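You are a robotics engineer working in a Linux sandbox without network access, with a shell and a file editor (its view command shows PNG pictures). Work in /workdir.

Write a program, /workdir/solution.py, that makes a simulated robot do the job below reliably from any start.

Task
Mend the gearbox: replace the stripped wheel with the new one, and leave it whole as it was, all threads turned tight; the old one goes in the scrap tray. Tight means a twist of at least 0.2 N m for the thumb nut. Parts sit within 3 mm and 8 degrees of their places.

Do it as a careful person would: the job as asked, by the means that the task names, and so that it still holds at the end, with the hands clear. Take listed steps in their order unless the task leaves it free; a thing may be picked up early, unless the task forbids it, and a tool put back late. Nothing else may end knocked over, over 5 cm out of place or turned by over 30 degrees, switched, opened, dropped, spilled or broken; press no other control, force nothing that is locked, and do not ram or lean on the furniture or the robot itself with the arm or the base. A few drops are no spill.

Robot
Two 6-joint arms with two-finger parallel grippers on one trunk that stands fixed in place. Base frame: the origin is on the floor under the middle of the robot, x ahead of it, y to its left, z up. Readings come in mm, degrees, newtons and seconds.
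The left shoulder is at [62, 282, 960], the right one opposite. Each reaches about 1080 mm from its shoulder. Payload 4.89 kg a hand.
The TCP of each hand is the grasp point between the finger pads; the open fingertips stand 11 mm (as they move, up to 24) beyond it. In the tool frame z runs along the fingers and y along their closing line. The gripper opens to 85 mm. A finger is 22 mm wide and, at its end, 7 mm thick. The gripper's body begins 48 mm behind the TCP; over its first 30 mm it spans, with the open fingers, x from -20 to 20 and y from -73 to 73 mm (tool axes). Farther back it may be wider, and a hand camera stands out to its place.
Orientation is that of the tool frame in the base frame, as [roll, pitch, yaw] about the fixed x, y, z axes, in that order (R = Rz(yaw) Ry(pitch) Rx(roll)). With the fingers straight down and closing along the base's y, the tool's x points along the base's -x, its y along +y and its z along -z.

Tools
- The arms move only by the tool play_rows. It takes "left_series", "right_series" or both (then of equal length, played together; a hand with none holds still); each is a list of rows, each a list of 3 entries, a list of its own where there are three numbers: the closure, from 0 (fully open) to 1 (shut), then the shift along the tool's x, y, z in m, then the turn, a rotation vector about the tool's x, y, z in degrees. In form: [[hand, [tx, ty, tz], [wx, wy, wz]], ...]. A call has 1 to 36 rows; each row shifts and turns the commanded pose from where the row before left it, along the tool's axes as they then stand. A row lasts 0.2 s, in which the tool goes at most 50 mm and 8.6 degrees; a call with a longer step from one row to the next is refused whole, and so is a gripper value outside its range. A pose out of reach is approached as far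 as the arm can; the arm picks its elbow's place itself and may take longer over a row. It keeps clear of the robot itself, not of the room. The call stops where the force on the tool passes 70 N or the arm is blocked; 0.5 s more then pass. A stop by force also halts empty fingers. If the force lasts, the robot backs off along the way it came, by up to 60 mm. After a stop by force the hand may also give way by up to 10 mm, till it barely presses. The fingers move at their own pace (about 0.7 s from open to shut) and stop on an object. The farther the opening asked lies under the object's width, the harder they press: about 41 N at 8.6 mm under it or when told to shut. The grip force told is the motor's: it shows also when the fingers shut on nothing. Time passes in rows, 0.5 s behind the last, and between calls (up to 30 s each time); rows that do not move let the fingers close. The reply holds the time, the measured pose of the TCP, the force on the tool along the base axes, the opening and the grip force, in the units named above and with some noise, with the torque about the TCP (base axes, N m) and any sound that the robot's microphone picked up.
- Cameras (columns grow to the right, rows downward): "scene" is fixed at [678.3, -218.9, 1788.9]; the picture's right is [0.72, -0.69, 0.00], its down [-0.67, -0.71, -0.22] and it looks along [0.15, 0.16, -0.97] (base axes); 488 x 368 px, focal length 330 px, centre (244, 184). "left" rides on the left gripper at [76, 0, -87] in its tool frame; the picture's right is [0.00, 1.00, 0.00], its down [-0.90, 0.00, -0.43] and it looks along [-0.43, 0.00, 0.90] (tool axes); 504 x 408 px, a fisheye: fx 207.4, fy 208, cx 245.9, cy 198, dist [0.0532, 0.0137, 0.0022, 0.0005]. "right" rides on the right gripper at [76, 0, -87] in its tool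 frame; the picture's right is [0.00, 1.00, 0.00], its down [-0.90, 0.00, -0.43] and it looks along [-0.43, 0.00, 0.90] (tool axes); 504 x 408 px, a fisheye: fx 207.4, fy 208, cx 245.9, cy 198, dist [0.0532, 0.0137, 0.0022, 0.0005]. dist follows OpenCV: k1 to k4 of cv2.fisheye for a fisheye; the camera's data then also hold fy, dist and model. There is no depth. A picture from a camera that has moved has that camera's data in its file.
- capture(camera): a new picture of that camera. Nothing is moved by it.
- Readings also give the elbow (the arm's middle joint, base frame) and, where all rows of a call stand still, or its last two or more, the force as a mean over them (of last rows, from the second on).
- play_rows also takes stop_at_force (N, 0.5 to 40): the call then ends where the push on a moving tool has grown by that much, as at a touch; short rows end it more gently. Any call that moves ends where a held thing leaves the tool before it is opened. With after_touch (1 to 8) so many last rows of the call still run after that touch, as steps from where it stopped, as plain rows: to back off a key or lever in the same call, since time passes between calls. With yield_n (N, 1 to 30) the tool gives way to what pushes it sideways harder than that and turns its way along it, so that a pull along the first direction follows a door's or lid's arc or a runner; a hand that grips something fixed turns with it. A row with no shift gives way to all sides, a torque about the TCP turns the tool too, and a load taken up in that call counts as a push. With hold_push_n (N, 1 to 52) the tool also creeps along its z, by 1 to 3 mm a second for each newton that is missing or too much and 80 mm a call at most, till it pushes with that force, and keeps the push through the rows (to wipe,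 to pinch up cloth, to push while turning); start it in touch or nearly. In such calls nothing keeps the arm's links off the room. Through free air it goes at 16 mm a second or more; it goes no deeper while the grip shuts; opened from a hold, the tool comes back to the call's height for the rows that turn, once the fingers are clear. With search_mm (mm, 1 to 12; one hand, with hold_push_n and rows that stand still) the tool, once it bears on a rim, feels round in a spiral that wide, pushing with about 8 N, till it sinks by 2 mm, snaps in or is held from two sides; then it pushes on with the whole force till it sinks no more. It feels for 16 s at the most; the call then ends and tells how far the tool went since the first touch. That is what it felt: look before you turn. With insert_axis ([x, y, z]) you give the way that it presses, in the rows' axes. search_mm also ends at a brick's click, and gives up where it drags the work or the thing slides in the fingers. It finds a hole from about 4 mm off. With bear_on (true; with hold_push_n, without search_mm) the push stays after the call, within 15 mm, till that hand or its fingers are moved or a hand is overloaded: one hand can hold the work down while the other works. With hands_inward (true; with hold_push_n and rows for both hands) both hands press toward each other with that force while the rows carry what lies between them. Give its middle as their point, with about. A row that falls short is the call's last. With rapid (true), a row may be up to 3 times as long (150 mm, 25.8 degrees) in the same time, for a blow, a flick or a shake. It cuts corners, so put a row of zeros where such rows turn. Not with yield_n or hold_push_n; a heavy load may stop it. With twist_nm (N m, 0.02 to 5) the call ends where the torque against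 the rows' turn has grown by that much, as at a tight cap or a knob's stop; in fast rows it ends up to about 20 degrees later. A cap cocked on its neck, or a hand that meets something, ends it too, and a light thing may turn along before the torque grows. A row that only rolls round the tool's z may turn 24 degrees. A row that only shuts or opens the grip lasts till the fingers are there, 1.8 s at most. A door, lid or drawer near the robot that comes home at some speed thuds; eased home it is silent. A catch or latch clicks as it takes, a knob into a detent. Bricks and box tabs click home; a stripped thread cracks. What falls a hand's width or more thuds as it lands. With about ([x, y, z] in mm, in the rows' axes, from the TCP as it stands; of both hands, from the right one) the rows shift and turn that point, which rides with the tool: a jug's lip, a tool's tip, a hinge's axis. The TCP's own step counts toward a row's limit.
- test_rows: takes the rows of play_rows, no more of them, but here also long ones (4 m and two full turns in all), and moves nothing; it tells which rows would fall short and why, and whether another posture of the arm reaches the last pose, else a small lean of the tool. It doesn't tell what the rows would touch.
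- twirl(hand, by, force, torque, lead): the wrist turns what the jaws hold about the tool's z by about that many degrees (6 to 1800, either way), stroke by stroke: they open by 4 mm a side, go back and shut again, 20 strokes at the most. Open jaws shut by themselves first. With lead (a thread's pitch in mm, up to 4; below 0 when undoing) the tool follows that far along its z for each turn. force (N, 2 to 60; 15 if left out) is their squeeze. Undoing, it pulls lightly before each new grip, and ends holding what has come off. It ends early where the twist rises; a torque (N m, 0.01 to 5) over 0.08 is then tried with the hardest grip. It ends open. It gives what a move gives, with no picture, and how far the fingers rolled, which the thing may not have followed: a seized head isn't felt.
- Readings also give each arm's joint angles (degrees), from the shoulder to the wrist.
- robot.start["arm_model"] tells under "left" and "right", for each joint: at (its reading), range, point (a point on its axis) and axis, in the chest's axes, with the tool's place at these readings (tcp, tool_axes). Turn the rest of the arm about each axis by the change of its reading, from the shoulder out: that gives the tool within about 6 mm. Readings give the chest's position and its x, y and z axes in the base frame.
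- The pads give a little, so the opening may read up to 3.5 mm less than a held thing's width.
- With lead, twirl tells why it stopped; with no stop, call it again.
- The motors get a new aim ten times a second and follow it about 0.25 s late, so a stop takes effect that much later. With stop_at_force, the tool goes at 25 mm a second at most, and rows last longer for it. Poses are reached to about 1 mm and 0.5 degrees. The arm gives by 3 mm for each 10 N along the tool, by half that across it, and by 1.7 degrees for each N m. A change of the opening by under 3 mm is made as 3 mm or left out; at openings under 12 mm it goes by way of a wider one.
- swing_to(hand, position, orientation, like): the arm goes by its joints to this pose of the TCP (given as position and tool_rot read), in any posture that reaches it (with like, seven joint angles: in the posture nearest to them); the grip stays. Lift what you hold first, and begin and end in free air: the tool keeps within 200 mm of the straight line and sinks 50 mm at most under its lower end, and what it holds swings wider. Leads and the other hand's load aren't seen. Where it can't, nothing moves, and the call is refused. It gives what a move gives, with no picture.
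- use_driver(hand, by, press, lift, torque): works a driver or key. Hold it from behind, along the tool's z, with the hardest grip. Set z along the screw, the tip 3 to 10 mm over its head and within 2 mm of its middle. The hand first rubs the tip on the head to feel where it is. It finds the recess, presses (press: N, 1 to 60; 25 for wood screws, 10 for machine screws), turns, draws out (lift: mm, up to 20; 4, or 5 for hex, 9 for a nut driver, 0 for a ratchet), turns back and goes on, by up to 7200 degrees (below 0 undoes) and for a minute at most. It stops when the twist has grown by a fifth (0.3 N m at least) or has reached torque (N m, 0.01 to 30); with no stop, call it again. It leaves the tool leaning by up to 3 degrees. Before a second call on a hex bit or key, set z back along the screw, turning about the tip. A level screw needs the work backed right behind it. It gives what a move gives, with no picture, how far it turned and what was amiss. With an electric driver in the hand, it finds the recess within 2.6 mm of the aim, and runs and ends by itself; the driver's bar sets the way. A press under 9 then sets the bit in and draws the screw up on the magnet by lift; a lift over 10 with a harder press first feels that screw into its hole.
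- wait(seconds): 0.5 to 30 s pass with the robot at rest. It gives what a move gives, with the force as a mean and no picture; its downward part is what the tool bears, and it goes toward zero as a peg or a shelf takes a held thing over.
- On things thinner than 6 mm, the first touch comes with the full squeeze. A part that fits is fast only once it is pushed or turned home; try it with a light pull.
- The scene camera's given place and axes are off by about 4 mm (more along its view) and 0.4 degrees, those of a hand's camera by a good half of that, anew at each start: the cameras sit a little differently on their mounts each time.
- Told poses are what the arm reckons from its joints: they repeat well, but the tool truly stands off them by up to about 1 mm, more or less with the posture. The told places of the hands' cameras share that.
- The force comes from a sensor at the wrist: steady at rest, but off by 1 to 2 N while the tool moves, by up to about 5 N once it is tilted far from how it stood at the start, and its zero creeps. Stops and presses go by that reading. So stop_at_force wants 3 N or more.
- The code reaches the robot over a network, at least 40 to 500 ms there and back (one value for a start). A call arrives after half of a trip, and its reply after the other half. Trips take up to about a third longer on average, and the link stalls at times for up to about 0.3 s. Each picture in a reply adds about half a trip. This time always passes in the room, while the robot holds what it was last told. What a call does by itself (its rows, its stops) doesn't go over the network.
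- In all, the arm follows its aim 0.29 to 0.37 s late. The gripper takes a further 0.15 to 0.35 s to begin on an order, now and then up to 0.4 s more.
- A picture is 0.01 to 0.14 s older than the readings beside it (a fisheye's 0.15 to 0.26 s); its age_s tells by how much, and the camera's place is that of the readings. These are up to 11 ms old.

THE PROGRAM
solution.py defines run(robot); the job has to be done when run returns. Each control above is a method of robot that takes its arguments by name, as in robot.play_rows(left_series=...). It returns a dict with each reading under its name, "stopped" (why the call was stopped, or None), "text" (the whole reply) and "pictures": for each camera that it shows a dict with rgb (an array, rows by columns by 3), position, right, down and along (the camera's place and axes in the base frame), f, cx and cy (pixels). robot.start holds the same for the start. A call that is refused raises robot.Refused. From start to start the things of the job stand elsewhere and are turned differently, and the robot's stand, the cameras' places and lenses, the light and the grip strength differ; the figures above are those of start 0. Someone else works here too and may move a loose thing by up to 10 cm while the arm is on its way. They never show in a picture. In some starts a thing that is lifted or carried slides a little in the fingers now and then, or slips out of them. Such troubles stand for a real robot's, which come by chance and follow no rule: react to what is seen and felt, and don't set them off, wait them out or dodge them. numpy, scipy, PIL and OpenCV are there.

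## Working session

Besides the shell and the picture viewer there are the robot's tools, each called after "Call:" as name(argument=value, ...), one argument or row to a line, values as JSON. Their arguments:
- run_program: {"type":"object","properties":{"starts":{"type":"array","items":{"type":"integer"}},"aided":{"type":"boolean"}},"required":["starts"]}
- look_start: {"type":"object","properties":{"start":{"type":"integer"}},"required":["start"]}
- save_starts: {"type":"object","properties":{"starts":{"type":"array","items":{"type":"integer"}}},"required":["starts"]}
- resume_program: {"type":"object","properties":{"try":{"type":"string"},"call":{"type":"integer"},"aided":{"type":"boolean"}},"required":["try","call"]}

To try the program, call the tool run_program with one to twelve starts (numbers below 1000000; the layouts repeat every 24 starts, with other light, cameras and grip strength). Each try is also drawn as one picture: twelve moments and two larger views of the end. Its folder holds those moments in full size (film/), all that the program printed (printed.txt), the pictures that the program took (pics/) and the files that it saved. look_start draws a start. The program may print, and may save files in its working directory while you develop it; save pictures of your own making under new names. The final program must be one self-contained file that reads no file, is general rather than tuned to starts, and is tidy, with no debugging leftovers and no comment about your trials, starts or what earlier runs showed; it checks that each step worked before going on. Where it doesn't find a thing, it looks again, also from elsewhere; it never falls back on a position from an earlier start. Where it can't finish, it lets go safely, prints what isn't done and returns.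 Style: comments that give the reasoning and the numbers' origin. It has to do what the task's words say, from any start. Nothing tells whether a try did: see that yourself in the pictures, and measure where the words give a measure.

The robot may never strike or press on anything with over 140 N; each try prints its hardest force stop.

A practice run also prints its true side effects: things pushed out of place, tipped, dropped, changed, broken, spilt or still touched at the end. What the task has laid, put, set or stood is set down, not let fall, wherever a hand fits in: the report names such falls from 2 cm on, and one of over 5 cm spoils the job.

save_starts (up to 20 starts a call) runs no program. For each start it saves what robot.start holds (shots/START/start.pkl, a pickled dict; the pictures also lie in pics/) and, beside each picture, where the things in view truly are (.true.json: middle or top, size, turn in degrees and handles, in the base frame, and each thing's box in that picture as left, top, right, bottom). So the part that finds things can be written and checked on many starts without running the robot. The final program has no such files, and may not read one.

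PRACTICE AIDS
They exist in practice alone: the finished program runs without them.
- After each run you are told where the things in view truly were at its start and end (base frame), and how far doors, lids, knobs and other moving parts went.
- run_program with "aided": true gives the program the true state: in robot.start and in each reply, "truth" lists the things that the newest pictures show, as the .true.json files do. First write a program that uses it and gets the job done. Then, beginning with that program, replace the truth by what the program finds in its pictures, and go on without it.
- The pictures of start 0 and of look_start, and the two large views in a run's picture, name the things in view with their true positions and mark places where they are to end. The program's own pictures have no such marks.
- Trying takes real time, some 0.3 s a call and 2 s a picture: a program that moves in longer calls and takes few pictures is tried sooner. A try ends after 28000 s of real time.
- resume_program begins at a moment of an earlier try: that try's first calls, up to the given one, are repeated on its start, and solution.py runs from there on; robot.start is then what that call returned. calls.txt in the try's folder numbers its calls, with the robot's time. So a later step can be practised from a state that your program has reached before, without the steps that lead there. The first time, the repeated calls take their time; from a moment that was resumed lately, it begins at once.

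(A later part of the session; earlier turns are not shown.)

```bash
cd /workdir && sed -n 1,420p src/e_job.py
```

```text
# ---------------------------------------------------------------------------------------------
# The job
# ---------------------------------------------------------------------------------------------

# Over the table: a held part's underside when carried, 8 mm clear of the gearbox's top, and
# the TCP of an empty hand, whose tips then clear it by 13 mm or more.
CARRY, ROAM = BOX_TOP + 8.0, BOX_TOP + 38.0
NUT_FREE_GAP = 34.0     # 4.5 mm beside the nut; the turning fingers stay 9 mm off the boss
NUT_SPIN_GAP = 19.0     # squeezes with about 20 N, ample for a free-running nut
THREAD = 6.3            # a nut set on its stud stands this far over its seat
STROKE = 325.0          # nearly the whole range of the last joint
TIGHT = 0.2             # asked by the task
TIGHTEN_TO = 0.28       # leaves room for the torque reading's noise of 0.03 N m
SWEEP = 50.0            # of a stroke under load, with the helper close by
STEADY_PUSH = 20.0      # the housing alone turns at 0.19 N m; under this push at over 0.6


class Job:
    def __init__(self, robot):
        self.robot = robot
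        self.hands = [Hand(robot, "left"), Hand(robot, "right")]
        self.worker, self.helper = self.hands
        self.table = TABLE
        self.bare = np.zeros(GRID.shape[:2], bool)      # cells last seen as bare table
        self.box = None             # pose of the housing
        self.home = None            # where the housing is to be left
        self.covered = True
        self.nut_on = [True] * len(STUDS)
        self.lying = {}             # name -> pose of the things on the table
        self.kinds = {}             # name -> kind of those things

    # ----- looking -----

    def other(self, hand):
        return self.hands[hand is self.hands[0]]

    def rest(self, hand):
        """Back from the table, clear of all that the other hand reaches."""
        to = np.array([440.0, hand.sign * 370.0, self.table + 320.0])
        if np.linalg.norm(hand.at - to) > 20.0:
            hand.travel(to, 0.0, 0.0, self.floor(hand) + 30.0, gap=None if hand.load else OPEN)

    def picture(self, hand):
        view = hand.view(self.table)
        if hand.load:
            middle = place(hand.held_pose(), hand.load.middle + [0.0, 0.0, hand.load.face])
            view.hidden.append((middle, 1.3 * hand.load.radius))
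        return view

    def survey(self, again=0):
        """Views of the whole table: from both hands, from elsewhere each time, and the scene's.

        They also give the map of bare table.
        """
        x, y, z, lean = ((700.0, 290.0, 300.0, 20.0), (760.0, 170.0, 260.0, 10.0), (700.0, 400.0, 340.0, 30.0))[again % 3]
        views = []
        for hand in sorted(self.hands, key=lambda h: -h.at[0]):
            hand.travel([x, hand.sign * y, self.table + z], 0.0, lean, self.floor(hand) + 30.0,
                        gap=None if hand.load else OPEN, rest=2)
            views.append(self.picture(hand))
            self.rest(hand)
        views.append(View(self.robot.capture(camera="scene")["pictures"]["scene"], self.table))
        # A tall thing hides the table behind it from one camera only, so pool the views.
        votes = np.zeros(self.bare.shape)
        for view in views:
            colours, seen = from_above(view, self.table)
            votes += seen * np.where(is_table(colours), 1.0, -0.9)
        # Shaded floor can look like table, but the table's edge parts the two.
        regions, _ = ndimage.label(ndimage.binary_opening(votes > 0, iterations=2))
        table = regions == np.argmax(np.bincount(regions.ravel(), weights=(regions > 0).ravel()))
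        self.bare = ndimage.binary_closing(table, iterations=2)     # specks are grain
        return views

    def look_pose(self, hand, point, ahead, height, yaw=None):
        """A pose in reach with the point `height` past the TCP and `ahead` toward the camera,
        where the fingers hide none of it; upright and near the present yaw if that can be.

        A loaded hand may not lean to get farther, so it looks from where it gets to.
        """
        easy = hand.easy_yaw(point)
        yaw = hand.yaw if yaw is None else yaw
        yaws = sorted([yaw, *(easy + np.arange(-150.0, 151.0, 15.0))], key=lambda y: abs(y - yaw))
        choices = [(lean, 0.0) for lean in (0.0, 15.0, 30.0, 45.0)]
        if hand.load:
            choices = [(hand.level_lean, short) for short in (0.0, 30.0, 60.0, 90.0, 120.0)]
        for (lean, short), yaw in itertools.product(choices, yaws):
            tcp = point - attitude(yaw, lean) @ [ahead, 0.0, height] - short * heading(easy)
            tcp[2] = max(tcp[2], self.floor(hand))
            if hand.reaches(tcp, yaw, lean, FULL_STRETCH):
                return tcp, yaw, lean
        return None

    def floor(self, hand):
        """The lowest height at which the TCP may travel."""
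        return self.table + (CARRY + hand.load.depth if hand.load else ROAM)

    def look(self, hand, kind, guess, span=8.0, yaw_span=10.0, yaw=None, height=0.0):
        """Go over a thing and measure its pose. Returns the pose or None, and the view."""
        point = place(guess, kind.middle + [0.0, 0.0, kind.face])
        ahead = 45.0 + (0.0 if not hand.load else 10.0 + hand.load.radius)
        where = self.look_pose(hand, point, ahead, 50.0 + height, yaw)
        if where is None:
            return None, None
        self.make_way(hand)
        # A picture is up to 0.26 s old, so the arm stands for two rows first.
        hand.travel(*where, self.floor(hand), gap=None if hand.load else OPEN, rest=2)
        view = self.picture(hand)
        pose, agreement = fit(view, kind, guess, span, yaw_span)
        if agreement < kind.agreement:
            # It may have been moved a little and still be in this picture.
            for _, xy in sorted(blobs(view, kind, guess[2]), key=lambda b: apart(b[1], point))[:2]:
                if apart(xy, point) < 130.0 and not self.taken(xy, kind, guess):
                    pose, agreement = fit(view, kind, self.pose_at(kind, xy, guess[2]), 10.0, 180.0)
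                    if agreement >= kind.agreement:
                        break
        if agreement < kind.agreement:
            return None, view
        if apart(place(pose, kind.middle), point) > 20.0:       # seen at a slant: look squarely
            return self.look(hand, kind, pose, 6.0, 6.0, yaw, height)
        return pose, view

    def make_way(self, hand):
        self.rest(self.other(hand))

    @staticmethod
    def pose_at(kind, xy, z):
        return np.append(at_height(xy, z) - kind.middle, 0.0)

    def taken(self, xy, kind, but):
        """Is this the place of another known thing than the one last seen at `but`?"""
        things = [(place(pose, self.kinds[name].middle), self.kinds[name].radius)
                  for name, pose in self.lying.items() if but is None or apart(pose, but) > 1.0]
        if self.box is not None and kind is not HOUSING and (kind is not COVER or not self.covered):
            things.append((place(self.box, BOX_MIDDLE), 60.0))
        return any(apart(xy, middle) < radius for middle, radius in things)

    def nearer(self, point):
        return min(self.hands, key=lambda hand: apart(point, hand.base))

    def search(self, kind, z, last=None, hand=None):
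        """Find a thing anywhere on the table: spot it from afar, then make sure from close by."""
        for again in range(3):
            spots = sorted((b for view in self.survey(again) for b in blobs(view, kind, z)),
                           key=lambda b: -b[0])
            tried = []
            for _, xy in spots:
                if self.taken(xy, kind, last) or any(apart(xy, t) < 25.0 for t in tried) or len(tried) > 3:
                    continue
                tried.append(xy)
                guess = self.pose_at(kind, xy, z)
                for looker in ([hand] if hand else []) + [self.nearer(xy)]:
                    pose, view = self.look(looker, kind, guess, 14.0, 180.0, height=kind.stand_off)
                    if pose is not None:
                        return pose
                    if view is not None:
                        break
        raise Unfinished(f"the {kind.name} is nowhere to be seen")

    def find(self, name, hand, yaw=None):
        """Measure a thing on the table with this hand's camera, searching if it is gone."""
        kind = self.kinds[name]
        pose = None
        if name in self.lying:
            pose = self.look(hand, kind, self.lying[name], 10.0, 180.0, yaw, kind.stand_off)[0]
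        if pose is None:
            pose = self.search(kind, self.table, self.lying.get(name), hand)
        self.lying[name] = pose
        return pose

    def find_box(self, yaw=None, moved_by_me=False):
        """Measure the gearbox with the worker's camera, by its cover or by its open top."""
        kind, up = (COVER, HOUSING_TOP) if self.covered else (HOUSING, 0.0)
        lift = np.array([0.0, 0.0, up, 0.0])
        pose, view = self.look(self.worker, kind, self.box + lift, 8.0, 15.0, yaw)
        if pose is None:
            found = self.search(kind, self.table + up, hand=self.worker)
            pose, view = self.look(self.worker, kind, found, yaw=yaw)
            if pose is None:
                raise Unfinished("the worker's camera does not make out the gearbox")
        pose = pose - lift
        pose[3] = self.box[3] + wrap(pose[3] - self.box[3])
        if apart(pose, self.box) > 15.0 and not moved_by_me:
            self.home = self.home + pose - self.box     # someone else wants it there now
        self.box = pose
        return view

    # ----- getting ready -----

    def prepare(self):
        """Find the things, choose the worker, feel the table and calibrate the worker's camera."""
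        self.kinds = {"new wheel": NEW_WHEEL, "tray": TRAY}
        views = self.survey()
        for name, kind in self.kinds.items():
            spots = [b for view in views for b in blobs(view, kind, self.table)]
            if spots:
                self.lying[name] = self.pose_at(kind, max(spots, key=lambda b: b[0])[1], self.table)
        spots = [b for view in views for b in blobs(view, COVER, self.table + HOUSING_TOP)]
        cover = None
        if spots:
            xy = max(spots, key=lambda b: b[0])[1]
            guess = self.pose_at(COVER, xy, self.table + HOUSING_TOP)
            cover = self.look(self.nearer(xy), COVER, guess, 14.0, 180.0, height=30.0)[0]
        if cover is None:
            cover = self.search(COVER, self.table + HOUSING_TOP)
        self.box = cover - [0.0, 0.0, HOUSING_TOP, 0.0]
        self.home = self.box.copy()
        self.worker = min(self.hands, key=lambda hand: self.box_stretch(hand, self.box))
        self.helper = self.other(self.worker)
        self.feel_table()
        self.find_box()
        self.bring_box_into_reach()
        self.calibrate()

    def box_stretch(self, hand, box):
        """The most that the arm has to stretch for a nut carried over its stud."""
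        return max(hand.stretch(stud + [0.0, 0.0, CARRY + NUT.depth]) for stud in place(box, STUDS))

    def feel_table(self):
        hand = self.worker
        for _ in range(3):
            spot = self.free_spot([hand], 45.0)
            self.make_way(hand)
            hand.travel(at_height(spot, self.table + ROAM), None, 0.0, self.floor(hand), gap=NUT.width)
            hand.feel_to(self.table + 40.0, step=5.0)
            touched = hand.feel_to(self.table + 10.0)
            height = hand.at[2] - tip_length(hand.gap)
            hand.go(at_height(hand.at, self.table + ROAM))
            if touched and abs(height - self.table) < 12.0:     # else it met a thing, or nothing
                for pose in (self.box, self.home, *self.lying.values()):
                    pose[2] = height
                self.table = height
                return
            self.survey()
        raise Unfinished("the table was not felt where it is seen")

    def calibrate(self):
        """The camera sits some 2 mm off its told place, twice what the fits allow."""
        hand = self.worker
        for _ in range(3):
            easy = hand.easy_yaw(self.box[:3])
            views, poses = [], []
            for yaw, height in ((135.0, 0.0), (45.0, 0.0), (0.0, 90.0), (-45.0, 0.0), (-135.0, 0.0)):
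                guess = self.box + [0.0, 0.0, HOUSING_TOP, 0.0]
                pose, view = self.look(hand, COVER, guess, yaw=easy + yaw, height=height)
                if pose is not None:
                    views.append(view)
                    poses.append(pose + [0.0, 0.0, 0.0, guess[3] - pose[3] + wrap(pose[3] - guess[3])])
            if len(views) >= 4 and np.ptp(poses, axis=0)[:2].max() < 15.0:
                mount, pose, miss = fit_mount(views, COVER, poses)
                if miss < 0.4:
                    hand.mount, self.box = mount, pose - [0.0, 0.0, HOUSING_TOP, 0.0]
                    return
            self.find_box()
        raise Unfinished("the hand camera could not be calibrated")

    def bring_box_into_reach(self):
        """A nut can only be turned by an upright hand; draw the box nearer if one is too far."""
        if self.box_stretch(self.worker, self.box) < WORK_STRETCH + 3.0:
            return
        inward = bearing(self.worker.base - self.box[:3])
        for distance, swerve in itertools.product(np.arange(10.0, 170.0, 5.0), (0, 25, -25, 50, -50)):
            box = self.box + np.append(distance * heading(inward + swerve), 0.0)
            if self.box_stretch(self.worker, box) < WORK_STRETCH - 3.0 and self.room_for_box(box):
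                return self.slide_box(box)
        raise Unfinished("there is no room for the gearbox within reach")

    def room_for_box(self, box):
        return all(apart(place(box, part), place(pose, self.kinds[name].middle))
                   > radius + 1.25 * self.kinds[name].radius
                   for name, pose in self.lying.items() for part, radius in ((BOX_MIDDLE, 80.0), (EYE, 22.0)))

    def slide_box(self, to):
        """Slide the gearbox on the table: shut, by its boss between the nuts; open, by two studs' width."""
        hand = self.worker
        boss = self.box + [0.0, 0.0, HOUSING_TOP, 0.0]
        yaw, lean = self.grasp_attitude(hand, COVER, [boss, to + boss - self.box], self.box[3] + 90.0)
        if yaw is None:
            raise Unfinished("the gearbox is out of reach")
        self.grasp(hand, COVER, boss, yaw, lean)
        yaw += to[3] - self.box[3]
        # It slides at about 3 N; four times that means that something is in its way.
        hand.move(at_height(hand.tcp_for(to, yaw), hand.aim_at[2]), yaw, step=4.0, stop_at_force=12.0)
        self.box = np.append(at_height(hand.held_pose(), self.table), hand.held_pose()[3])
        hand.release(COVER.width + 14.0)
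        self.find_box(moved_by_me=True)

    # ----- picking and laying down -----

    def free_spot(self, hands, room, near=None):
        """The nearest place with `room` of bare table all round that these hands reach upright."""
        bare = self.bare.copy()
        things = [(place(pose, self.kinds[name].middle), 1.25 * self.kinds[name].radius)
                  for name, pose in self.lying.items()]
        for box in (self.box, self.home):
            things += [(place(box, BOX_MIDDLE), 80.0), (place(box, EYE), 22.0)]
        for middle, radius in things:
            bare &= np.linalg.norm(GRID - middle[:2], axis=-1) > radius
        clear = ndimage.distance_transform_edt(np.pad(bare, 1))[1:-1, 1:-1] * CELL
        near = place(self.box, BOX_MIDDLE) if near is None else near
        spots = GRID[::2, ::2][clear[::2, ::2] > room]
        for xy in spots[np.argsort(np.linalg.norm(spots - near[:2], axis=1))]:
            # The margin on the reach lets the hand look at the thing and set it down off its middle.
            if all(hand.stretch(at_height(xy, self.table + 115.0)) < WORK_STRETCH - 25.0 for hand in hands):
                return at_height(xy, self.table)
        return None

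    @staticmethod
    def grasp_point(kind, pose, yaw, lean):
        """The pads' last 16 mm do the holding, so lean about their middle, 16.5 mm past the TCP."""
        pads = pose[:3] + [0.0, 0.0, kind.depth - 16.5 + 6.0 * np.sin(np.radians(abs(lean)))]
        return pads - 16.5 * attitude(yaw, lean)[:, 2]

    def grasp_attitude(self, hand, kind, poses, across=None):
        """The least lean, and a yaw, with which the hand reaches a part at all of these poses.

        `across` asks for that yaw or its opposite.
        """
        far = max(poses, key=lambda pose: apart(pose, hand.base))
        easy = hand.easy_yaw(far[:3])
        for lean in (0.0, 10.0, 20.0, 30.0, 40.0):
            yaw = easy if across is None or lean else easy + wrap(across - easy, 180.0)
            points = [self.grasp_point(kind, pose, yaw, lean) for pose in poses]
            if all(hand.reaches(at_height(p, self.table + CARRY + kind.depth), yaw, lean, WORK_STRETCH + 4.0)
                   for p in points):
                return yaw, lean
        return None, None

    def grasp(self, hand, kind, pose, yaw, lean=0.0):
        """Shut the fingers on a part. Raises Slipped if they do not find it there."""
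        tcp = self.grasp_point(kind, pose, yaw, lean)
        slack = 14.0 if hand.mount.any() else 22.0      # more for a camera that is not calibrated
        self.make_way(hand)
        hand.travel(tcp + [0.0, 0.0, 24.0], yaw, lean, self.floor(hand), gap=kind.width + slack)
        blocked = hand.feel_to(tcp[2] + 4.0, step=5.0)
        if not blocked:
            hand.align(tcp + [0.0, 0.0, 3.0], yaw)
            hand.feel_to(tcp[2])
            hand.set_gap(SHUT)
        if blocked or abs(hand.gap - kind.width) > 3.5:
            hand.release(kind.width + slack)
            raise Slipped(kind.name)
        # Shutting has centred the part between the pads.
        across = hand.axes[:, 1]
        hand.hold(kind, pose + np.append(across * ((hand.at - pose[:3]) @ across), 0.0))

    def lift(self, hand):
        """Draw the held part straight up; parts weigh 2.2 N at most, so 9 N means it is caught."""
        free = self.floor(hand)
        if hand.feel_to(min(hand.at[2] + 30.0, free), force=9.0, step=3.0):
            if hand.feel_to(free, force=9.0, yield_n=1.5):
                raise Unfinished(f"the {hand.load.name} is stuck")

    def set_down(self, hand, point, yaw=None):
        """Lower the held part until what lies at that height bears it, and let go.

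        Returns the part's pose, or None if it met something else first.
        """
        kind, lean = hand.load, hand.level_lean
        yaw = hand.kept_yaw(point) if yaw is None else yaw
        tcp = hand.tcp_for(point, yaw)
        self.make_way(hand)
        hand.travel(at_height(tcp, self.floor(hand)), yaw, lean, self.floor(hand))
        force = 6.0 if kind is COVER else 4.0       # the table first takes over the cover's 2.2 N
        touched = hand.feel_to(tcp[2] + 6.0, force, step=5.0) or hand.feel_to(tcp[2] - 6.0, force)
        if not touched or hand.at[2] > tcp[2] + 12.0:
            return None
        pose = np.append(at_height(hand.held_pose(), point[2]), hand.held_pose()[3])
        hand.release(kind.width + 14.0)
        hand.go(at_height(hand.aim_at, self.table + ROAM), step=20.0)
        return pose

    def park(self, name, hand, hands=None, near=None):
        """Lay the held part on bare table."""
        kind = self.kinds[name] = hand.load
        self.lying.pop(name, None)
        # The cover's corners reach 80 mm from its middle; beside the small parts the
        # gripper's links need 55 mm.
        room = 95.0 if kind is COVER else 60.0
        for attempt in range(4):
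            spot = self.free_spot(hands or [hand], room, near)
            if spot is not None:
                yaw = hand.kept_yaw(spot)
                pose = self.set_down(hand, spot - turn(yaw + hand.grip[1]) @ kind.middle, yaw)
                if pose is not None:
                    self.lying[name] = pose
                    return
            self.survey(attempt)
        raise Unfinished(f"there is no free place for the {kind.name}")

    def fetch(self, name, yaw=None):
        """Take a part from the table with the worker upright, after drawing it near if need be.

        `yaw` gives the hand's yaw from the part's pose.
        """
        kind, hand = self.kinds[name], self.worker
        for _ in range(3):
            last = self.lying.get(name)
            looker = hand if last is None or self.grasp_attitude(hand, kind, [last])[1] == 0.0 else self.nearer(last)
            pose = self.find(name, looker)
            if self.grasp_attitude(hand, kind, [pose])[1] != 0.0:
                self.ferry(name, self.nearer(pose), hand)
            elif looker is hand:
                self.grasp(hand, kind, pose, yaw(pose) if yaw else hand.easy_yaw(pose[:3]))
                del self.lying[name]
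                return
        raise Unfinished(f"the {kind.name} does not come within reach")

    def ferry(self, name, hand, for_hand):
        """Carry a part, leaning as far as needed, to where another hand can take it upright."""
        kind, pose = self.kinds[name], self.lying[name]
        yaw, lean = self.grasp_attitude(hand, kind, [pose])
        if yaw is None:
            raise Unfinished(f"the {kind.name} is out of reach")
        self.grasp(hand, kind, pose, yaw, lean)
        self.lift(hand)
        self.park(name, hand, [hand, for_hand], pose)

    def measure_held(self, hand, view=None):
        """Where the held part shows in the hand's picture, if it hangs as deep as it was taken."""
        view = view or hand.view(self.table)
```

```bash
cd /workdir && sed -n 420,820p src/e_job.py; cat src/z_dev.py
```

```text
        view = view or hand.view(self.table)
        view.hidden.clear()
        pose, agreement = fit(view, hand.load, hand.held_pose(), 2.5, 3.0)
        return pose if agreement > 0.35 else None

    # ----- fitting parts together -----

    def seat(self, local, blocked_above, yaw, push):
        """Lower the held part into its place in the gearbox.

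        local: that place in the gearbox's frame; blocked_above: how far over it the part stands
        when it has missed and bears on a rim. The chamfers take about 1 mm of error, so after
        a miss the neighbouring places are tried 1.3 mm apart.
        """
        hand = self.worker
        tcp = hand.tcp_for(place(self.box, local), yaw)
        hand.travel(tcp + [0.0, 0.0, blocked_above + 5.0], yaw, 0.0, self.floor(hand), step=15.0)
        shifts = [np.zeros(3)] + [r * heading(a) for r, step in ((1.3, 60), (2.5, 30)) for a in range(0, 360, step)]
        for shift in shifts:
            hand.align(tcp + shift + [0.0, 0.0, blocked_above + 2.5], yaw)
            if not hand.feel_to(tcp[2] - 5.0, force=6.0):
                return False
            for _ in range(3):
                if not 1.3 < hand.at[2] - tcp[2] < blocked_above - 2.0:
                    break
                # It is on a chamfer: push harder, and let that steer the hand.
                hand.feel_to(tcp[2] - 4.0, force=push, step=1.0, yield_n=1.0)
            if abs(hand.at[2] - tcp[2]) <= 1.3:
                return True
            hand.move(at_height(hand.aim_at, tcp[2] + blocked_above + 2.5), step=5.0)
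        return False

    def install(self, name, local, blocked_above, push=12.0):
        """Take a part from the table and seat it in the gearbox."""
        kind, hand = self.kinds[name], self.worker

        def pick_yaw(pose):
            """The cover is gripped along its length, where its weight cannot tip it; the wheel
            so that the turn to its place is shared between the two ends of the way."""
            easy = hand.easy_yaw(pose[:3])
            if kind is COVER:
                return easy + wrap(pose[3] + wrap(self.box[3] - pose[3]) / 2 - easy, 180.0) - wrap(self.box[3] - pose[3]) / 2
            return easy - (wrap(self.box[3] - pose[3], 180.0) / 2 if kind.symmetry else 0.0)

        for _ in range(6):
            try:
                self.bring_box_into_reach()
                self.fetch(name, pick_yaw)
                taken = self.measure_held(hand)
                if taken is not None:
                    hand.hold(kind, taken)
                self.lift(hand)
                yaw = hand.yaw + (wrap(self.box[3] - hand.held_pose()[3], kind.symmetry) if kind.symmetry else 0.0)
                view = self.find_box(yaw)
                now = self.measure_held(hand, view)
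                print("   HELD", None if now is None else now - hand.held_pose())
                if now is not None and apart(now, hand.held_pose()) < 1.0:
                    yaw += wrap(self.box[3] - (now[3] - hand.yaw) - yaw, kind.symmetry) if kind.symmetry else 0.0
                    if self.seat(local, blocked_above, yaw, push):
                        pose = hand.held_pose()
                        hand.release(NUT_FREE_GAP if kind is NUT else kind.width + 14.0)
                        return pose
                # It has slid in the fingers or does not go in: take it afresh.
                self.park(name, hand)
            except Slipped:
                self.recover(name)
        raise Unfinished(f"the {kind.name} does not go into its place")

    def recover(self, name):
        """After a slip or an empty grasp: open the hands; the next look finds the part."""
        for hand in self.hands:
            if hand.load:
                self.kinds[name] = hand.load
                self.lying[name] = np.append(at_height(hand.held_pose(), self.table), hand.held_pose()[3])
                hand.load = None
                hand.go(at_height(hand.at, max(hand.at[2], self.table + ROAM)))

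    def remove(self, name, kind, up):
        """Take the part that lies `up` over the table on the wheel's axis out of the gearbox."""
        hand = self.worker
        for _ in range(3):
            self.find_box()
            self.bring_box_into_reach()
            pose = self.box + [0.0, 0.0, up, 0.0]
            yaw, _ = self.grasp_attitude(hand, kind, [pose], self.box[3] if kind is COVER else None)
            try:
                self.grasp(hand, kind, pose, yaw)
            except Slipped:
                continue
            self.kinds[name] = kind
            self.lift(hand)
            return
        raise Unfinished(f"the {kind.name} cannot be gripped")

    # ----- nuts -----

    def plan_steadying(self, box, stud):
        """Ways for one hand to press on the gearbox while the other turns the nut on a stud.

        Returns (turning hand, its middle yaw, the other's TCP, yaw and lean): the best one for
        each hand and place to press on, the roomiest first.
        """
        nut = place(box, stud + [0.0, 0.0, COVER_TOP + NUT.depth])
        # The boss and the nuts, as balls 8 mm under their tops.
        raised = np.array([np.append(place(box, s + [0.0, 0.0, BOX_TOP - 8.0]), r)
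                           for s, r in ((np.zeros(3), 23.0), *((s, 14.0) for s in STUDS))])
        # To press on: the other nuts, and the cover's two free corners, 12 mm in from its edge.
        points = [s + [0.0, 0.0, BOX_TOP] for s, on in zip(STUDS, self.nut_on) if on]
        points += [[x, 61.0, COVER_TOP] for x in (-44.0, 44.0)]
        plans = []
        for turner, point in itertools.product(self.hands, place(box, points)):
            holder = self.other(turner)
            if apart(point, nut) < 60.0 or turner.stretch(at_height(nut, self.table + ROAM)) > WORK_STRETCH + 3.0:
                continue
            middles = turner.easy_yaw(nut) + np.arange(-120.0, 121.0, 30.0)
            swept = [np.vstack([turner.balls(nut, middle + side * SWEEP / 2, 0.0, NUT_FREE_GAP)
                                for side in (-1, 0, 1)]) for middle in middles]
            around = np.array([ball for ball in raised if apart(ball, point) > 1.0])
            ways = []
            for swerve, lean in itertools.product(np.arange(-90.0, 91.0, 15.0), (30.0, 45.0)):
                yaw = holder.easy_yaw(point) + swerve
                tcp = point - attitude(yaw, lean) @ [11.0, 0.0, tip_length(SHUT)]    # the tips' low edge
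                balls = holder.balls(tcp, yaw, lean, SHUT)
                if not holder.reaches(tcp + [0.0, 0.0, 25.0], yaw, lean) or clearance(balls, around) < 3.0:
                    continue
                room = [clearance(balls, s) for s in swept]
                if max(room) > 12.0:
                    # Over 45 mm of room gain nothing; then the plainer posture is better, and
                    # the hand that saw the nut with its own camera.
                    score = min(max(room), 45.0) - 0.1 * (abs(swerve) + lean) + 8.0 * (turner is self.worker)
                    ways.append((score, turner, middles[np.argmax(room)], tcp, yaw, lean))
            plans += sorted(ways, key=lambda way: -way[0])[:1]
        return [plan[1:] for plan in sorted(plans, key=lambda plan: -plan[0])]

    def steady(self, hand, tcp, yaw, lean):
        """Press the gearbox down with a hand's shut fingertips. False if it cannot get there."""
        over = tcp + [0.0, 0.0, 22.0]
        back = over - 90.0 * attitude(yaw, lean)[:, 2] - 40.0 * heading(yaw)
        if not hand.can_follow([(back, yaw, lean), (over, yaw, lean), (tcp, yaw, lean)]):
            return False
        if not (hand.move(back, yaw, lean, SHUT) or hand.move(over, yaw, lean, step=25.0, rest=3)):
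            free = hand.force
            if hand.feel_to(tcp[2] - 6.0, step=4.0) and abs(hand.at[2] - tcp[2]) < 5.0:
                # The arm gives sideways as it pushes. That is steered out, or the tips, which
                # have little friction, would creep off.
                for _ in range(7):
                    missing = [0.0, 0.0, STEADY_PUSH] - (hand.force - free)
                    if np.linalg.norm(missing) < 3.5:
                        break
                    hand.move(hand.aim_at - missing * [0.15, 0.15, 0.35], yaw, lean, step=3.0, rest=3)
                if abs(hand.at[2] - tcp[2]) < 5.0 and hand.force[2] - free[2] > STEADY_PUSH / 2:
                    return True
        self.unsteady(hand)
        return False

    def unsteady(self, hand):
        if hand.at[2] < self.table + ROAM + 40.0:
            hand.move(hand.at + [0.0, 0.0, 22.0], step=8.0)
            hand.move(hand.at - 90.0 * hand.axes[:, 2] - 40.0 * heading(hand.yaw))
        self.rest(hand)

    def find_nut(self, stud, raised=0.0):
        """The middle of the nut on a stud, at the height of the TCP that turns it; or None."""
        view = self.find_box()
        if self.box_stretch(self.worker, self.box) > WORK_STRETCH + 3.0:
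            self.bring_box_into_reach()
            view = self.find_box()
        guess = np.append(place(self.box, stud + [0.0, 0.0, COVER_TOP + raised]), 0.0)
        pose, agreement = fit(view, NUT, guess, 2.0)
        if agreement < 0.5:
            pose = self.look(self.worker, NUT, guess, 2.0)[0]
        if pose is None or apart(pose, guess) > 3.0:
            return None
        return (pose[:3] + guess[:3]) / 2 + [0.0, 0.0, NUT.depth]

    def over_nut(self, hand, tcp, yaw):
        """Open fingers round a nut on its stud. False if they land on something."""
        self.make_way(hand)
        hand.travel(tcp + [0.0, 0.0, 20.0], yaw, 0.0, self.floor(hand), gap=NUT_FREE_GAP + 3.0)
        if hand.feel_to(tcp[2] + 2.0, step=4.0):
            return False
        hand.align(tcp, yaw)
        return True

    def turn_held_nut(self, stud, way, work):
        """Hold the housing with one hand, and let the other do `work` on a seated nut, which
        turns it by SWEEP at the most, raising (way 1) or lowering (-1) the yaw.

        Returns what `work` returns.
        """
        for attempt in range(6):
            tcp = self.find_nut(stud)
            plans = self.plan_steadying(self.box, stud) if tcp is not None else []
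            if tcp is not None and attempt >= len(plans):
                # The arms are in each other's way; they are not once the nut points elsewhere.
                self.slide_box(self.box + [0.0, 0.0, 0.0, 25.0])
            if attempt >= len(plans):
                continue
            hand, middle, *holding = plans[attempt]
            first = middle - way * SWEEP / 2
            if not self.over_nut(hand, tcp, first) or not self.steady(self.other(hand), *holding):
                continue
            result = work(hand, tcp, first)
            hand.set_gap(NUT_FREE_GAP)
            hand.move(tcp, first)
            self.unsteady(self.other(hand))
            if result is not None:
                return result
        raise Unfinished("a nut cannot be turned with the housing held")

    def stroke(self, tcp, by, row=ROLL_ROW, press=0.0, **options):
        """One stroke on a nut: wind the open hand back, grip, and turn it along its thread.

        Returns how far it turned, whether it was stopped, and the free hand's vertical force.
        """
        hand = self.worker
        first = hand.easy_yaw(tcp) - np.sign(by) * STROKE / 2
        hand.asked_gap = NUT_FREE_GAP
        hand.play([[closure(NUT_FREE_GAP), STILL, STILL]] + hand.roll_rows(first - hand.yaw + 1e-3, NUT_FREE_GAP))
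        hand.move(tcp, first, rest=2)
        free = hand.force[2]
        hand.asked_gap = NUT_SPIN_GAP
        rows = [[closure(NUT_SPIN_GAP), STILL, STILL], [closure(NUT_SPIN_GAP), [0.0, 0.0, press / 1000.0], STILL]]
        stopped = hand.play(rows + hand.roll_rows(by, NUT_SPIN_GAP, -PITCH * by / 360.0, row), **options)
        if abs(hand.gap - NUT.width) > 3.0:
            raise Slipped(NUT.name)
        return abs(hand.yaw - first), stopped is not None, free

    @staticmethod
    def loosen(hand, tcp, first):
        """The twist is gone some 15 degrees after the start; SWEEP leaves the nut running free."""
        hand.set_gap(SHUT)
        if abs(hand.gap - NUT.width) > 3.0:
            return None
        hand.play(hand.roll_rows(SWEEP, SHUT, row=6.0))
        return True

    def break_nut_free(self, stud):
        """The housing's own friction on the table mostly holds it; if it turns along, hold it."""
        hand = self.worker
        for _ in range(3):
            tcp = self.find_nut(stud)
            if tcp is None or not self.over_nut(hand, tcp, hand.easy_yaw(tcp)):
                continue
            yaw = self.box[3]
            done = self.loosen(hand, tcp, hand.yaw)
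            hand.set_gap(NUT_FREE_GAP)
            if done:
                self.find_box(moved_by_me=True)
                if abs(self.box[3] - yaw) > SWEEP / 4:
                    self.turn_held_nut(stud, 1, self.loosen)
                return
        raise Unfinished("a nut is not where it should be")

    def undo_nut(self, name, stud):
        hand = self.worker
        self.break_nut_free(stud)
        tcp = self.find_nut(stud)
        self.over_nut(hand, tcp, hand.easy_yaw(tcp) - STROKE / 2)
        turns = SWEEP / 360.0
        while turns < THREAD / PITCH + 5.0:
            turned, _, free = self.stroke(tcp + [0.0, 0.0, min(turns * PITCH, THREAD)], STROKE)
            turns += turned / 360.0
            if turns < THREAD / PITCH - 0.5:
                continue
            # Pull by 1.8 mm: a nut still on its thread holds the arm back with about 5 N.
            hand.move(hand.aim_at + [0.0, 0.0, 1.8], rest=3)
            if free - hand.force[2] < 1.8:
                hand.set_gap(SHUT)
                low = hand.at[2]
                if not hand.feel_to(low + 10.0):
                    hand.hold(NUT, np.append(hand.at - [0.0, 0.0, NUT.depth], 0.0))
                    self.nut_on[int(name[-1]) - 1] = False
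                    return self.park(name, hand)
                hand.move(at_height(hand.aim_at, low))
            hand.move(hand.aim_at - [0.0, 0.0, 1.8])
        raise Unfinished("a nut does not come off its stud")

    def run_down_nut(self, name, stud):
        """Set a nut on its stud and spin it down until it bears on the cover."""
        hand = self.worker
        pose = self.install(name, stud + [0.0, 0.0, COVER_TOP + THREAD], STUD_TOP - COVER_TOP - THREAD, 8.0)
        seated = at_height(pose, self.table + COVER_TOP + NUT.depth)
        turns, stops = 0.0, 0
        while turns < THREAD / PITCH + 4.0 and stops < 4:
            near = turns > THREAD / PITCH - 1.5
            tcp = seated + [0.0, 0.0, max(THREAD - turns * PITCH, 1.0)]
            # 0.08 N m is well under what turns the housing; near the end go slower, as the stop comes late.
            turned, stopped, _ = self.stroke(tcp, -STROKE, 12.0 if near else ROLL_ROW, press=0.8, twist_nm=0.08)
            turns += turned / 360.0
            stops += stopped
            if stopped and turns > THREAD / PITCH - 0.7:
                hand.set_gap(NUT_FREE_GAP)
                self.nut_on[int(name[-1]) - 1] = True
                return
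        hand.set_gap(NUT_FREE_GAP)
        raise Unfinished("a nut does not run down its stud")

    @staticmethod
    def tighten(hand, tcp, first):
        """Turn a seated nut until the pads ride over its knurls, which limits the twist to about
        0.35 N m. Returns the twist that three readings reached, or None if that is too little.

        Whatever slips, all that the wrist feels has gone through the nut. twist_nm is not used:
        after its stop the arm springs back, against the thread.
        """
        zero = np.mean([hand.settle().torque[2] for _ in range(2)])
        twists = []
        for _ in range(5):
            hand.set_gap(SHUT)
            if abs(hand.gap - NUT.width) > 3.0:
                return None
            for _ in range(7):
                hand.play(hand.roll_rows(-SWEEP / 7, SHUT, row=4.0))
                twists.append(hand.torque[2] - zero)
            twist = sorted(twists)[-3]
            if twist > TIGHTEN_TO:
                break
            hand.set_gap(NUT_FREE_GAP)
            hand.move(tcp, first)
        return twist if twist > TIGHT + 0.02 else None

    def tighten_nut(self, name, stud):
        print(f"{name} took a twist of {self.turn_held_nut(stud, -1, self.tighten):.2f} N m")

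    # ----- the steps -----

    def take_off(self, name, kind, up):
        try:
            self.remove(name, kind, up)
            self.covered = False
            self.park(name, self.worker)
        except Slipped:
            self.recover(name)
            raise Unfinished("slipped")

    def scrap_old_wheel(self):
        """With the hand that has to lean least to reach both the wheel and the tray."""
        name = "old wheel"
        self.kinds[name] = OLD_WHEEL
        for _ in range(4):
            if name in self.lying:
                pose = self.find(name, self.nearer(self.lying[name]))
            else:
                self.find_box()
                pose = self.box + [0.0, 0.0, WHEEL_SEAT, 0.0]
            ways = [(*self.grasp_attitude(hand, OLD_WHEEL, [pose, self.lying["tray"]]), hand)
                    for hand in (self.worker, self.helper)]
            yaw, lean, hand = min((way for way in ways if way[0] is not None), key=lambda way: way[1])
            self.grasp(hand, OLD_WHEEL, pose, yaw, lean)
            self.lying.pop(name, None)
            self.lift(hand)
            point = self.find("tray", hand)[:3] + [0.0, 0.0, TRAY_FLOOR]
            yaw = hand.easy_yaw(point)
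            if hand.reaches(hand.tcp_for(at_height(point, self.table + CARRY), yaw), yaw, lean, FULL_STRETCH):
                if self.set_down(hand, point, yaw) is not None:
                    return
            self.park(name, hand)
        raise Unfinished("tray")

    def put_box_back(self):
        self.find_box()
        if apart(self.box, self.home) > 12.0 or abs(self.box[3] - self.home[3]) > 10.0:
            self.slide_box(self.home)

    def steps(self):
        nuts = list(zip(("nut 1", "nut 2", "nut 3"), STUDS))
        yield "find the gearbox", self.prepare
        for name, stud in nuts:
            yield f"undo {name}", lambda: self.undo_nut(name, stud)
        yield "take off the cover", lambda: self.take_off("cover", COVER, HOUSING_TOP)
        yield "take off the bush", lambda: self.take_off("bush", BUSH, WHEEL_SEAT + WHEEL_FACE)
        yield "put the stripped wheel in the tray", self.scrap_old_wheel
        yield "put in the new wheel", lambda: self.install("new wheel", [0.0, 0.0, WHEEL_SEAT], 24.0, 15.0)
        yield "put on the bush", lambda: self.install("bush", [0.0, 0.0, WHEEL_SEAT + WHEEL_FACE], 23.4)
        yield "put on the cover", self.put_on_cover
        for name, stud in nuts:
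            yield f"run down {name}", lambda: self.run_down_nut(name, stud)
        for name, stud in nuts:
            yield f"tighten {name}", lambda: self.tighten_nut(name, stud)
        yield "leave the gearbox where it stood", self.put_box_back

    def put_on_cover(self):
        self.install("cover", [0.0, 0.0, HOUSING_TOP], STUD_TOP - HOUSING_TOP)
        self.covered = True


def clearance(balls, others):
    distances = np.linalg.norm(balls[:, None, :3] - others[:, :3], axis=-1)
    return (distances - balls[:, 3:] - others[:, 3]).min()


def run(robot):
    job = Job(robot)
    for title, step in job.steps():
        print("STEP", title)
        step()
    for hand in job.hands:
        job.rest(hand)


# ===== development wrapper =====
import functools as _ft, traceback as _tb
np.set_printoptions(precision=2, suppress=True, linewidth=200)
import builtins as _b
_F=open('log.txt','w')
def print(*a,**k): _b.print(*a,file=_F,flush=True,**k)
_G={'t':0,'truth':[],'n':0}
_NAMES={'cover':'gear cover','housing':'gear housing','bush':'bronze bush'}
def _truth(kind,pose):
    c=place(pose,kind.middle); t=[x for x in _G['truth'] if x['name']==_NAMES.get(kind.name,kind.name) and 'centre' in x]
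    if not t: return ''
    t=min(t,key=lambda x:apart(x['centre'],c))
    return 'err %s dz %.1f yaw %.1f tilt %s'%(c[:2]-t['centre'][:2],pose[2]-t['foot_top_z'][0],wrap(pose[3]-t['yaw'],kind.symmetry) if kind.symmetry else 0,t['tilt'])
class _Robot:
    def __init__(s,r): s.r=r; s.start=r.start; s.Refused=r.Refused
    def __getattr__(s,name):
        f=getattr(s.r,name)
        def g(**kw):
            r=f(**kw); _G['t']=r.get('time',_G['t']); _G['n']+=1
            if name=='capture': _G['truth']=r.get('truth',[])
            extra=[l for l in r['text'].split('\n') if not l.startswith(('time','chest','left_','right_','truth','left joints','right joints')) and l.strip()]
            extra=[l for l in extra if 'changed by as much' not in l and 'grew by the amount' not in l and not l.startswith(('pictures','taken'))]
            if name=='test_rows' and 'fall short' not in r['text'] and _G.setdefault('tr',0): extra=[]
            if name=='test_rows': _G['tr']=1
            if extra: print('   !%.0f #%d %s'%(_G['t'],_G['n'],name),' | '.join(extra)[:300])
            return r
        return g
_fit=fit
def fit(view,kind,guess,span=5.0,yaw_span=5.0):
    p,q=_fit(view,kind,guess,span,yaw_span); print('   fit%.0f #%d'%(_G['t'],_G['n']),kind.name,p,'q%.2f'%q,_truth(kind,p)); return p,q
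_fm=fit_mount
def fit_mount(*a):
    r=_fm(*a); print('   mount',*r); return r
def _log(cls,name,show):
    f=getattr(cls,name)
    @_ft.wraps(f)
    def g(self,*a,**k):
        try: r=f(self,*a,**k)
        except Exception as e:
            print('  %s%.0f raised %r'%(name,_G['t'],e)); raise
        print('  %s %.0f #%d'%(name,_G['t'],_G['n']),show(self,a,k,r)); return r
    setattr(cls,name,g)
_h=lambda h:'%s %s y%.1f l%.1f F%s T%.2f gap%.1f'%(h.side[0],h.at,h.yaw,h.lean,h.force,h.torque[2],h.gap)
_log(Hand,'feel_to',lambda s,a,k,r:'to %.1f %s %s %s'%(a[0],k or '',r,_h(s)))
_log(Hand,'align',lambda s,a,k,r:'%s err %s %.1f'%(s.side[0],s.at-a[0],s.yaw-a[1]))
_log(Job,'stroke',lambda s,a,k,r:'%.0f %s %.1f e%s %s'%(*r,s.worker.at-a[0],_h(s.worker)))
_play=Hand.play
def _p(self,rows,**k):
    try: r=_play(self,rows,**k)
    except Slipped as e:
        print('  SLIP %.0f #%d'%(_G['t'],_G['n']),e,_h(self))
        t=self.robot.capture(camera=self.side).get('truth',[])+self.robot.capture(camera='scene').get('truth',[])
        print('    ',[(x['centre'],x['tilt']) for x in t if x['name']==_NAMES.get(str(e),str(e))])
        raise
    if len(rows)==2 and rows[0][0]==1 and -4.1<-rows[0][2][2]<-3: print('    T%.2f'%self.torque[2],end='')
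    return r
Hand.play=_p
_log(Job,'steady',lambda s,a,k,r:'%s %s %s'%(r,a[1],_h(a[0])))
_log(Job,'grasp',lambda s,a,k,r:'%s %s grip %s'%(a[1].name,_h(a[0]),a[0].grip[0]))
_log(Job,'seat',lambda s,a,k,r:'%s'%r)
_log(Job,'park',lambda s,a,k,r:'%s %s'%(a[0],s.lying.get(a[0])))
_log(Job,'recover',lambda s,a,k,r:'%s'%a)
_log(Job,'survey',lambda s,a,k,r:'')
_log(Job,'prepare',lambda s,a,k,r:'worker %s table %.1f %s'%(s.worker.side,s.table,s.lying))
_log(Job,'slide_box',lambda s,a,k,r:'%s -> %s'%(a[0],s.box))
_run=run
def run(robot):
    try: _run(_Robot(robot))
    except Exception:
        print('CRASH',_G['t'],_G['n'],_tb.format_exc()[-900:])
        for c in ('left','right','scene'): robot.capture(camera=c)
    _F.close()
```

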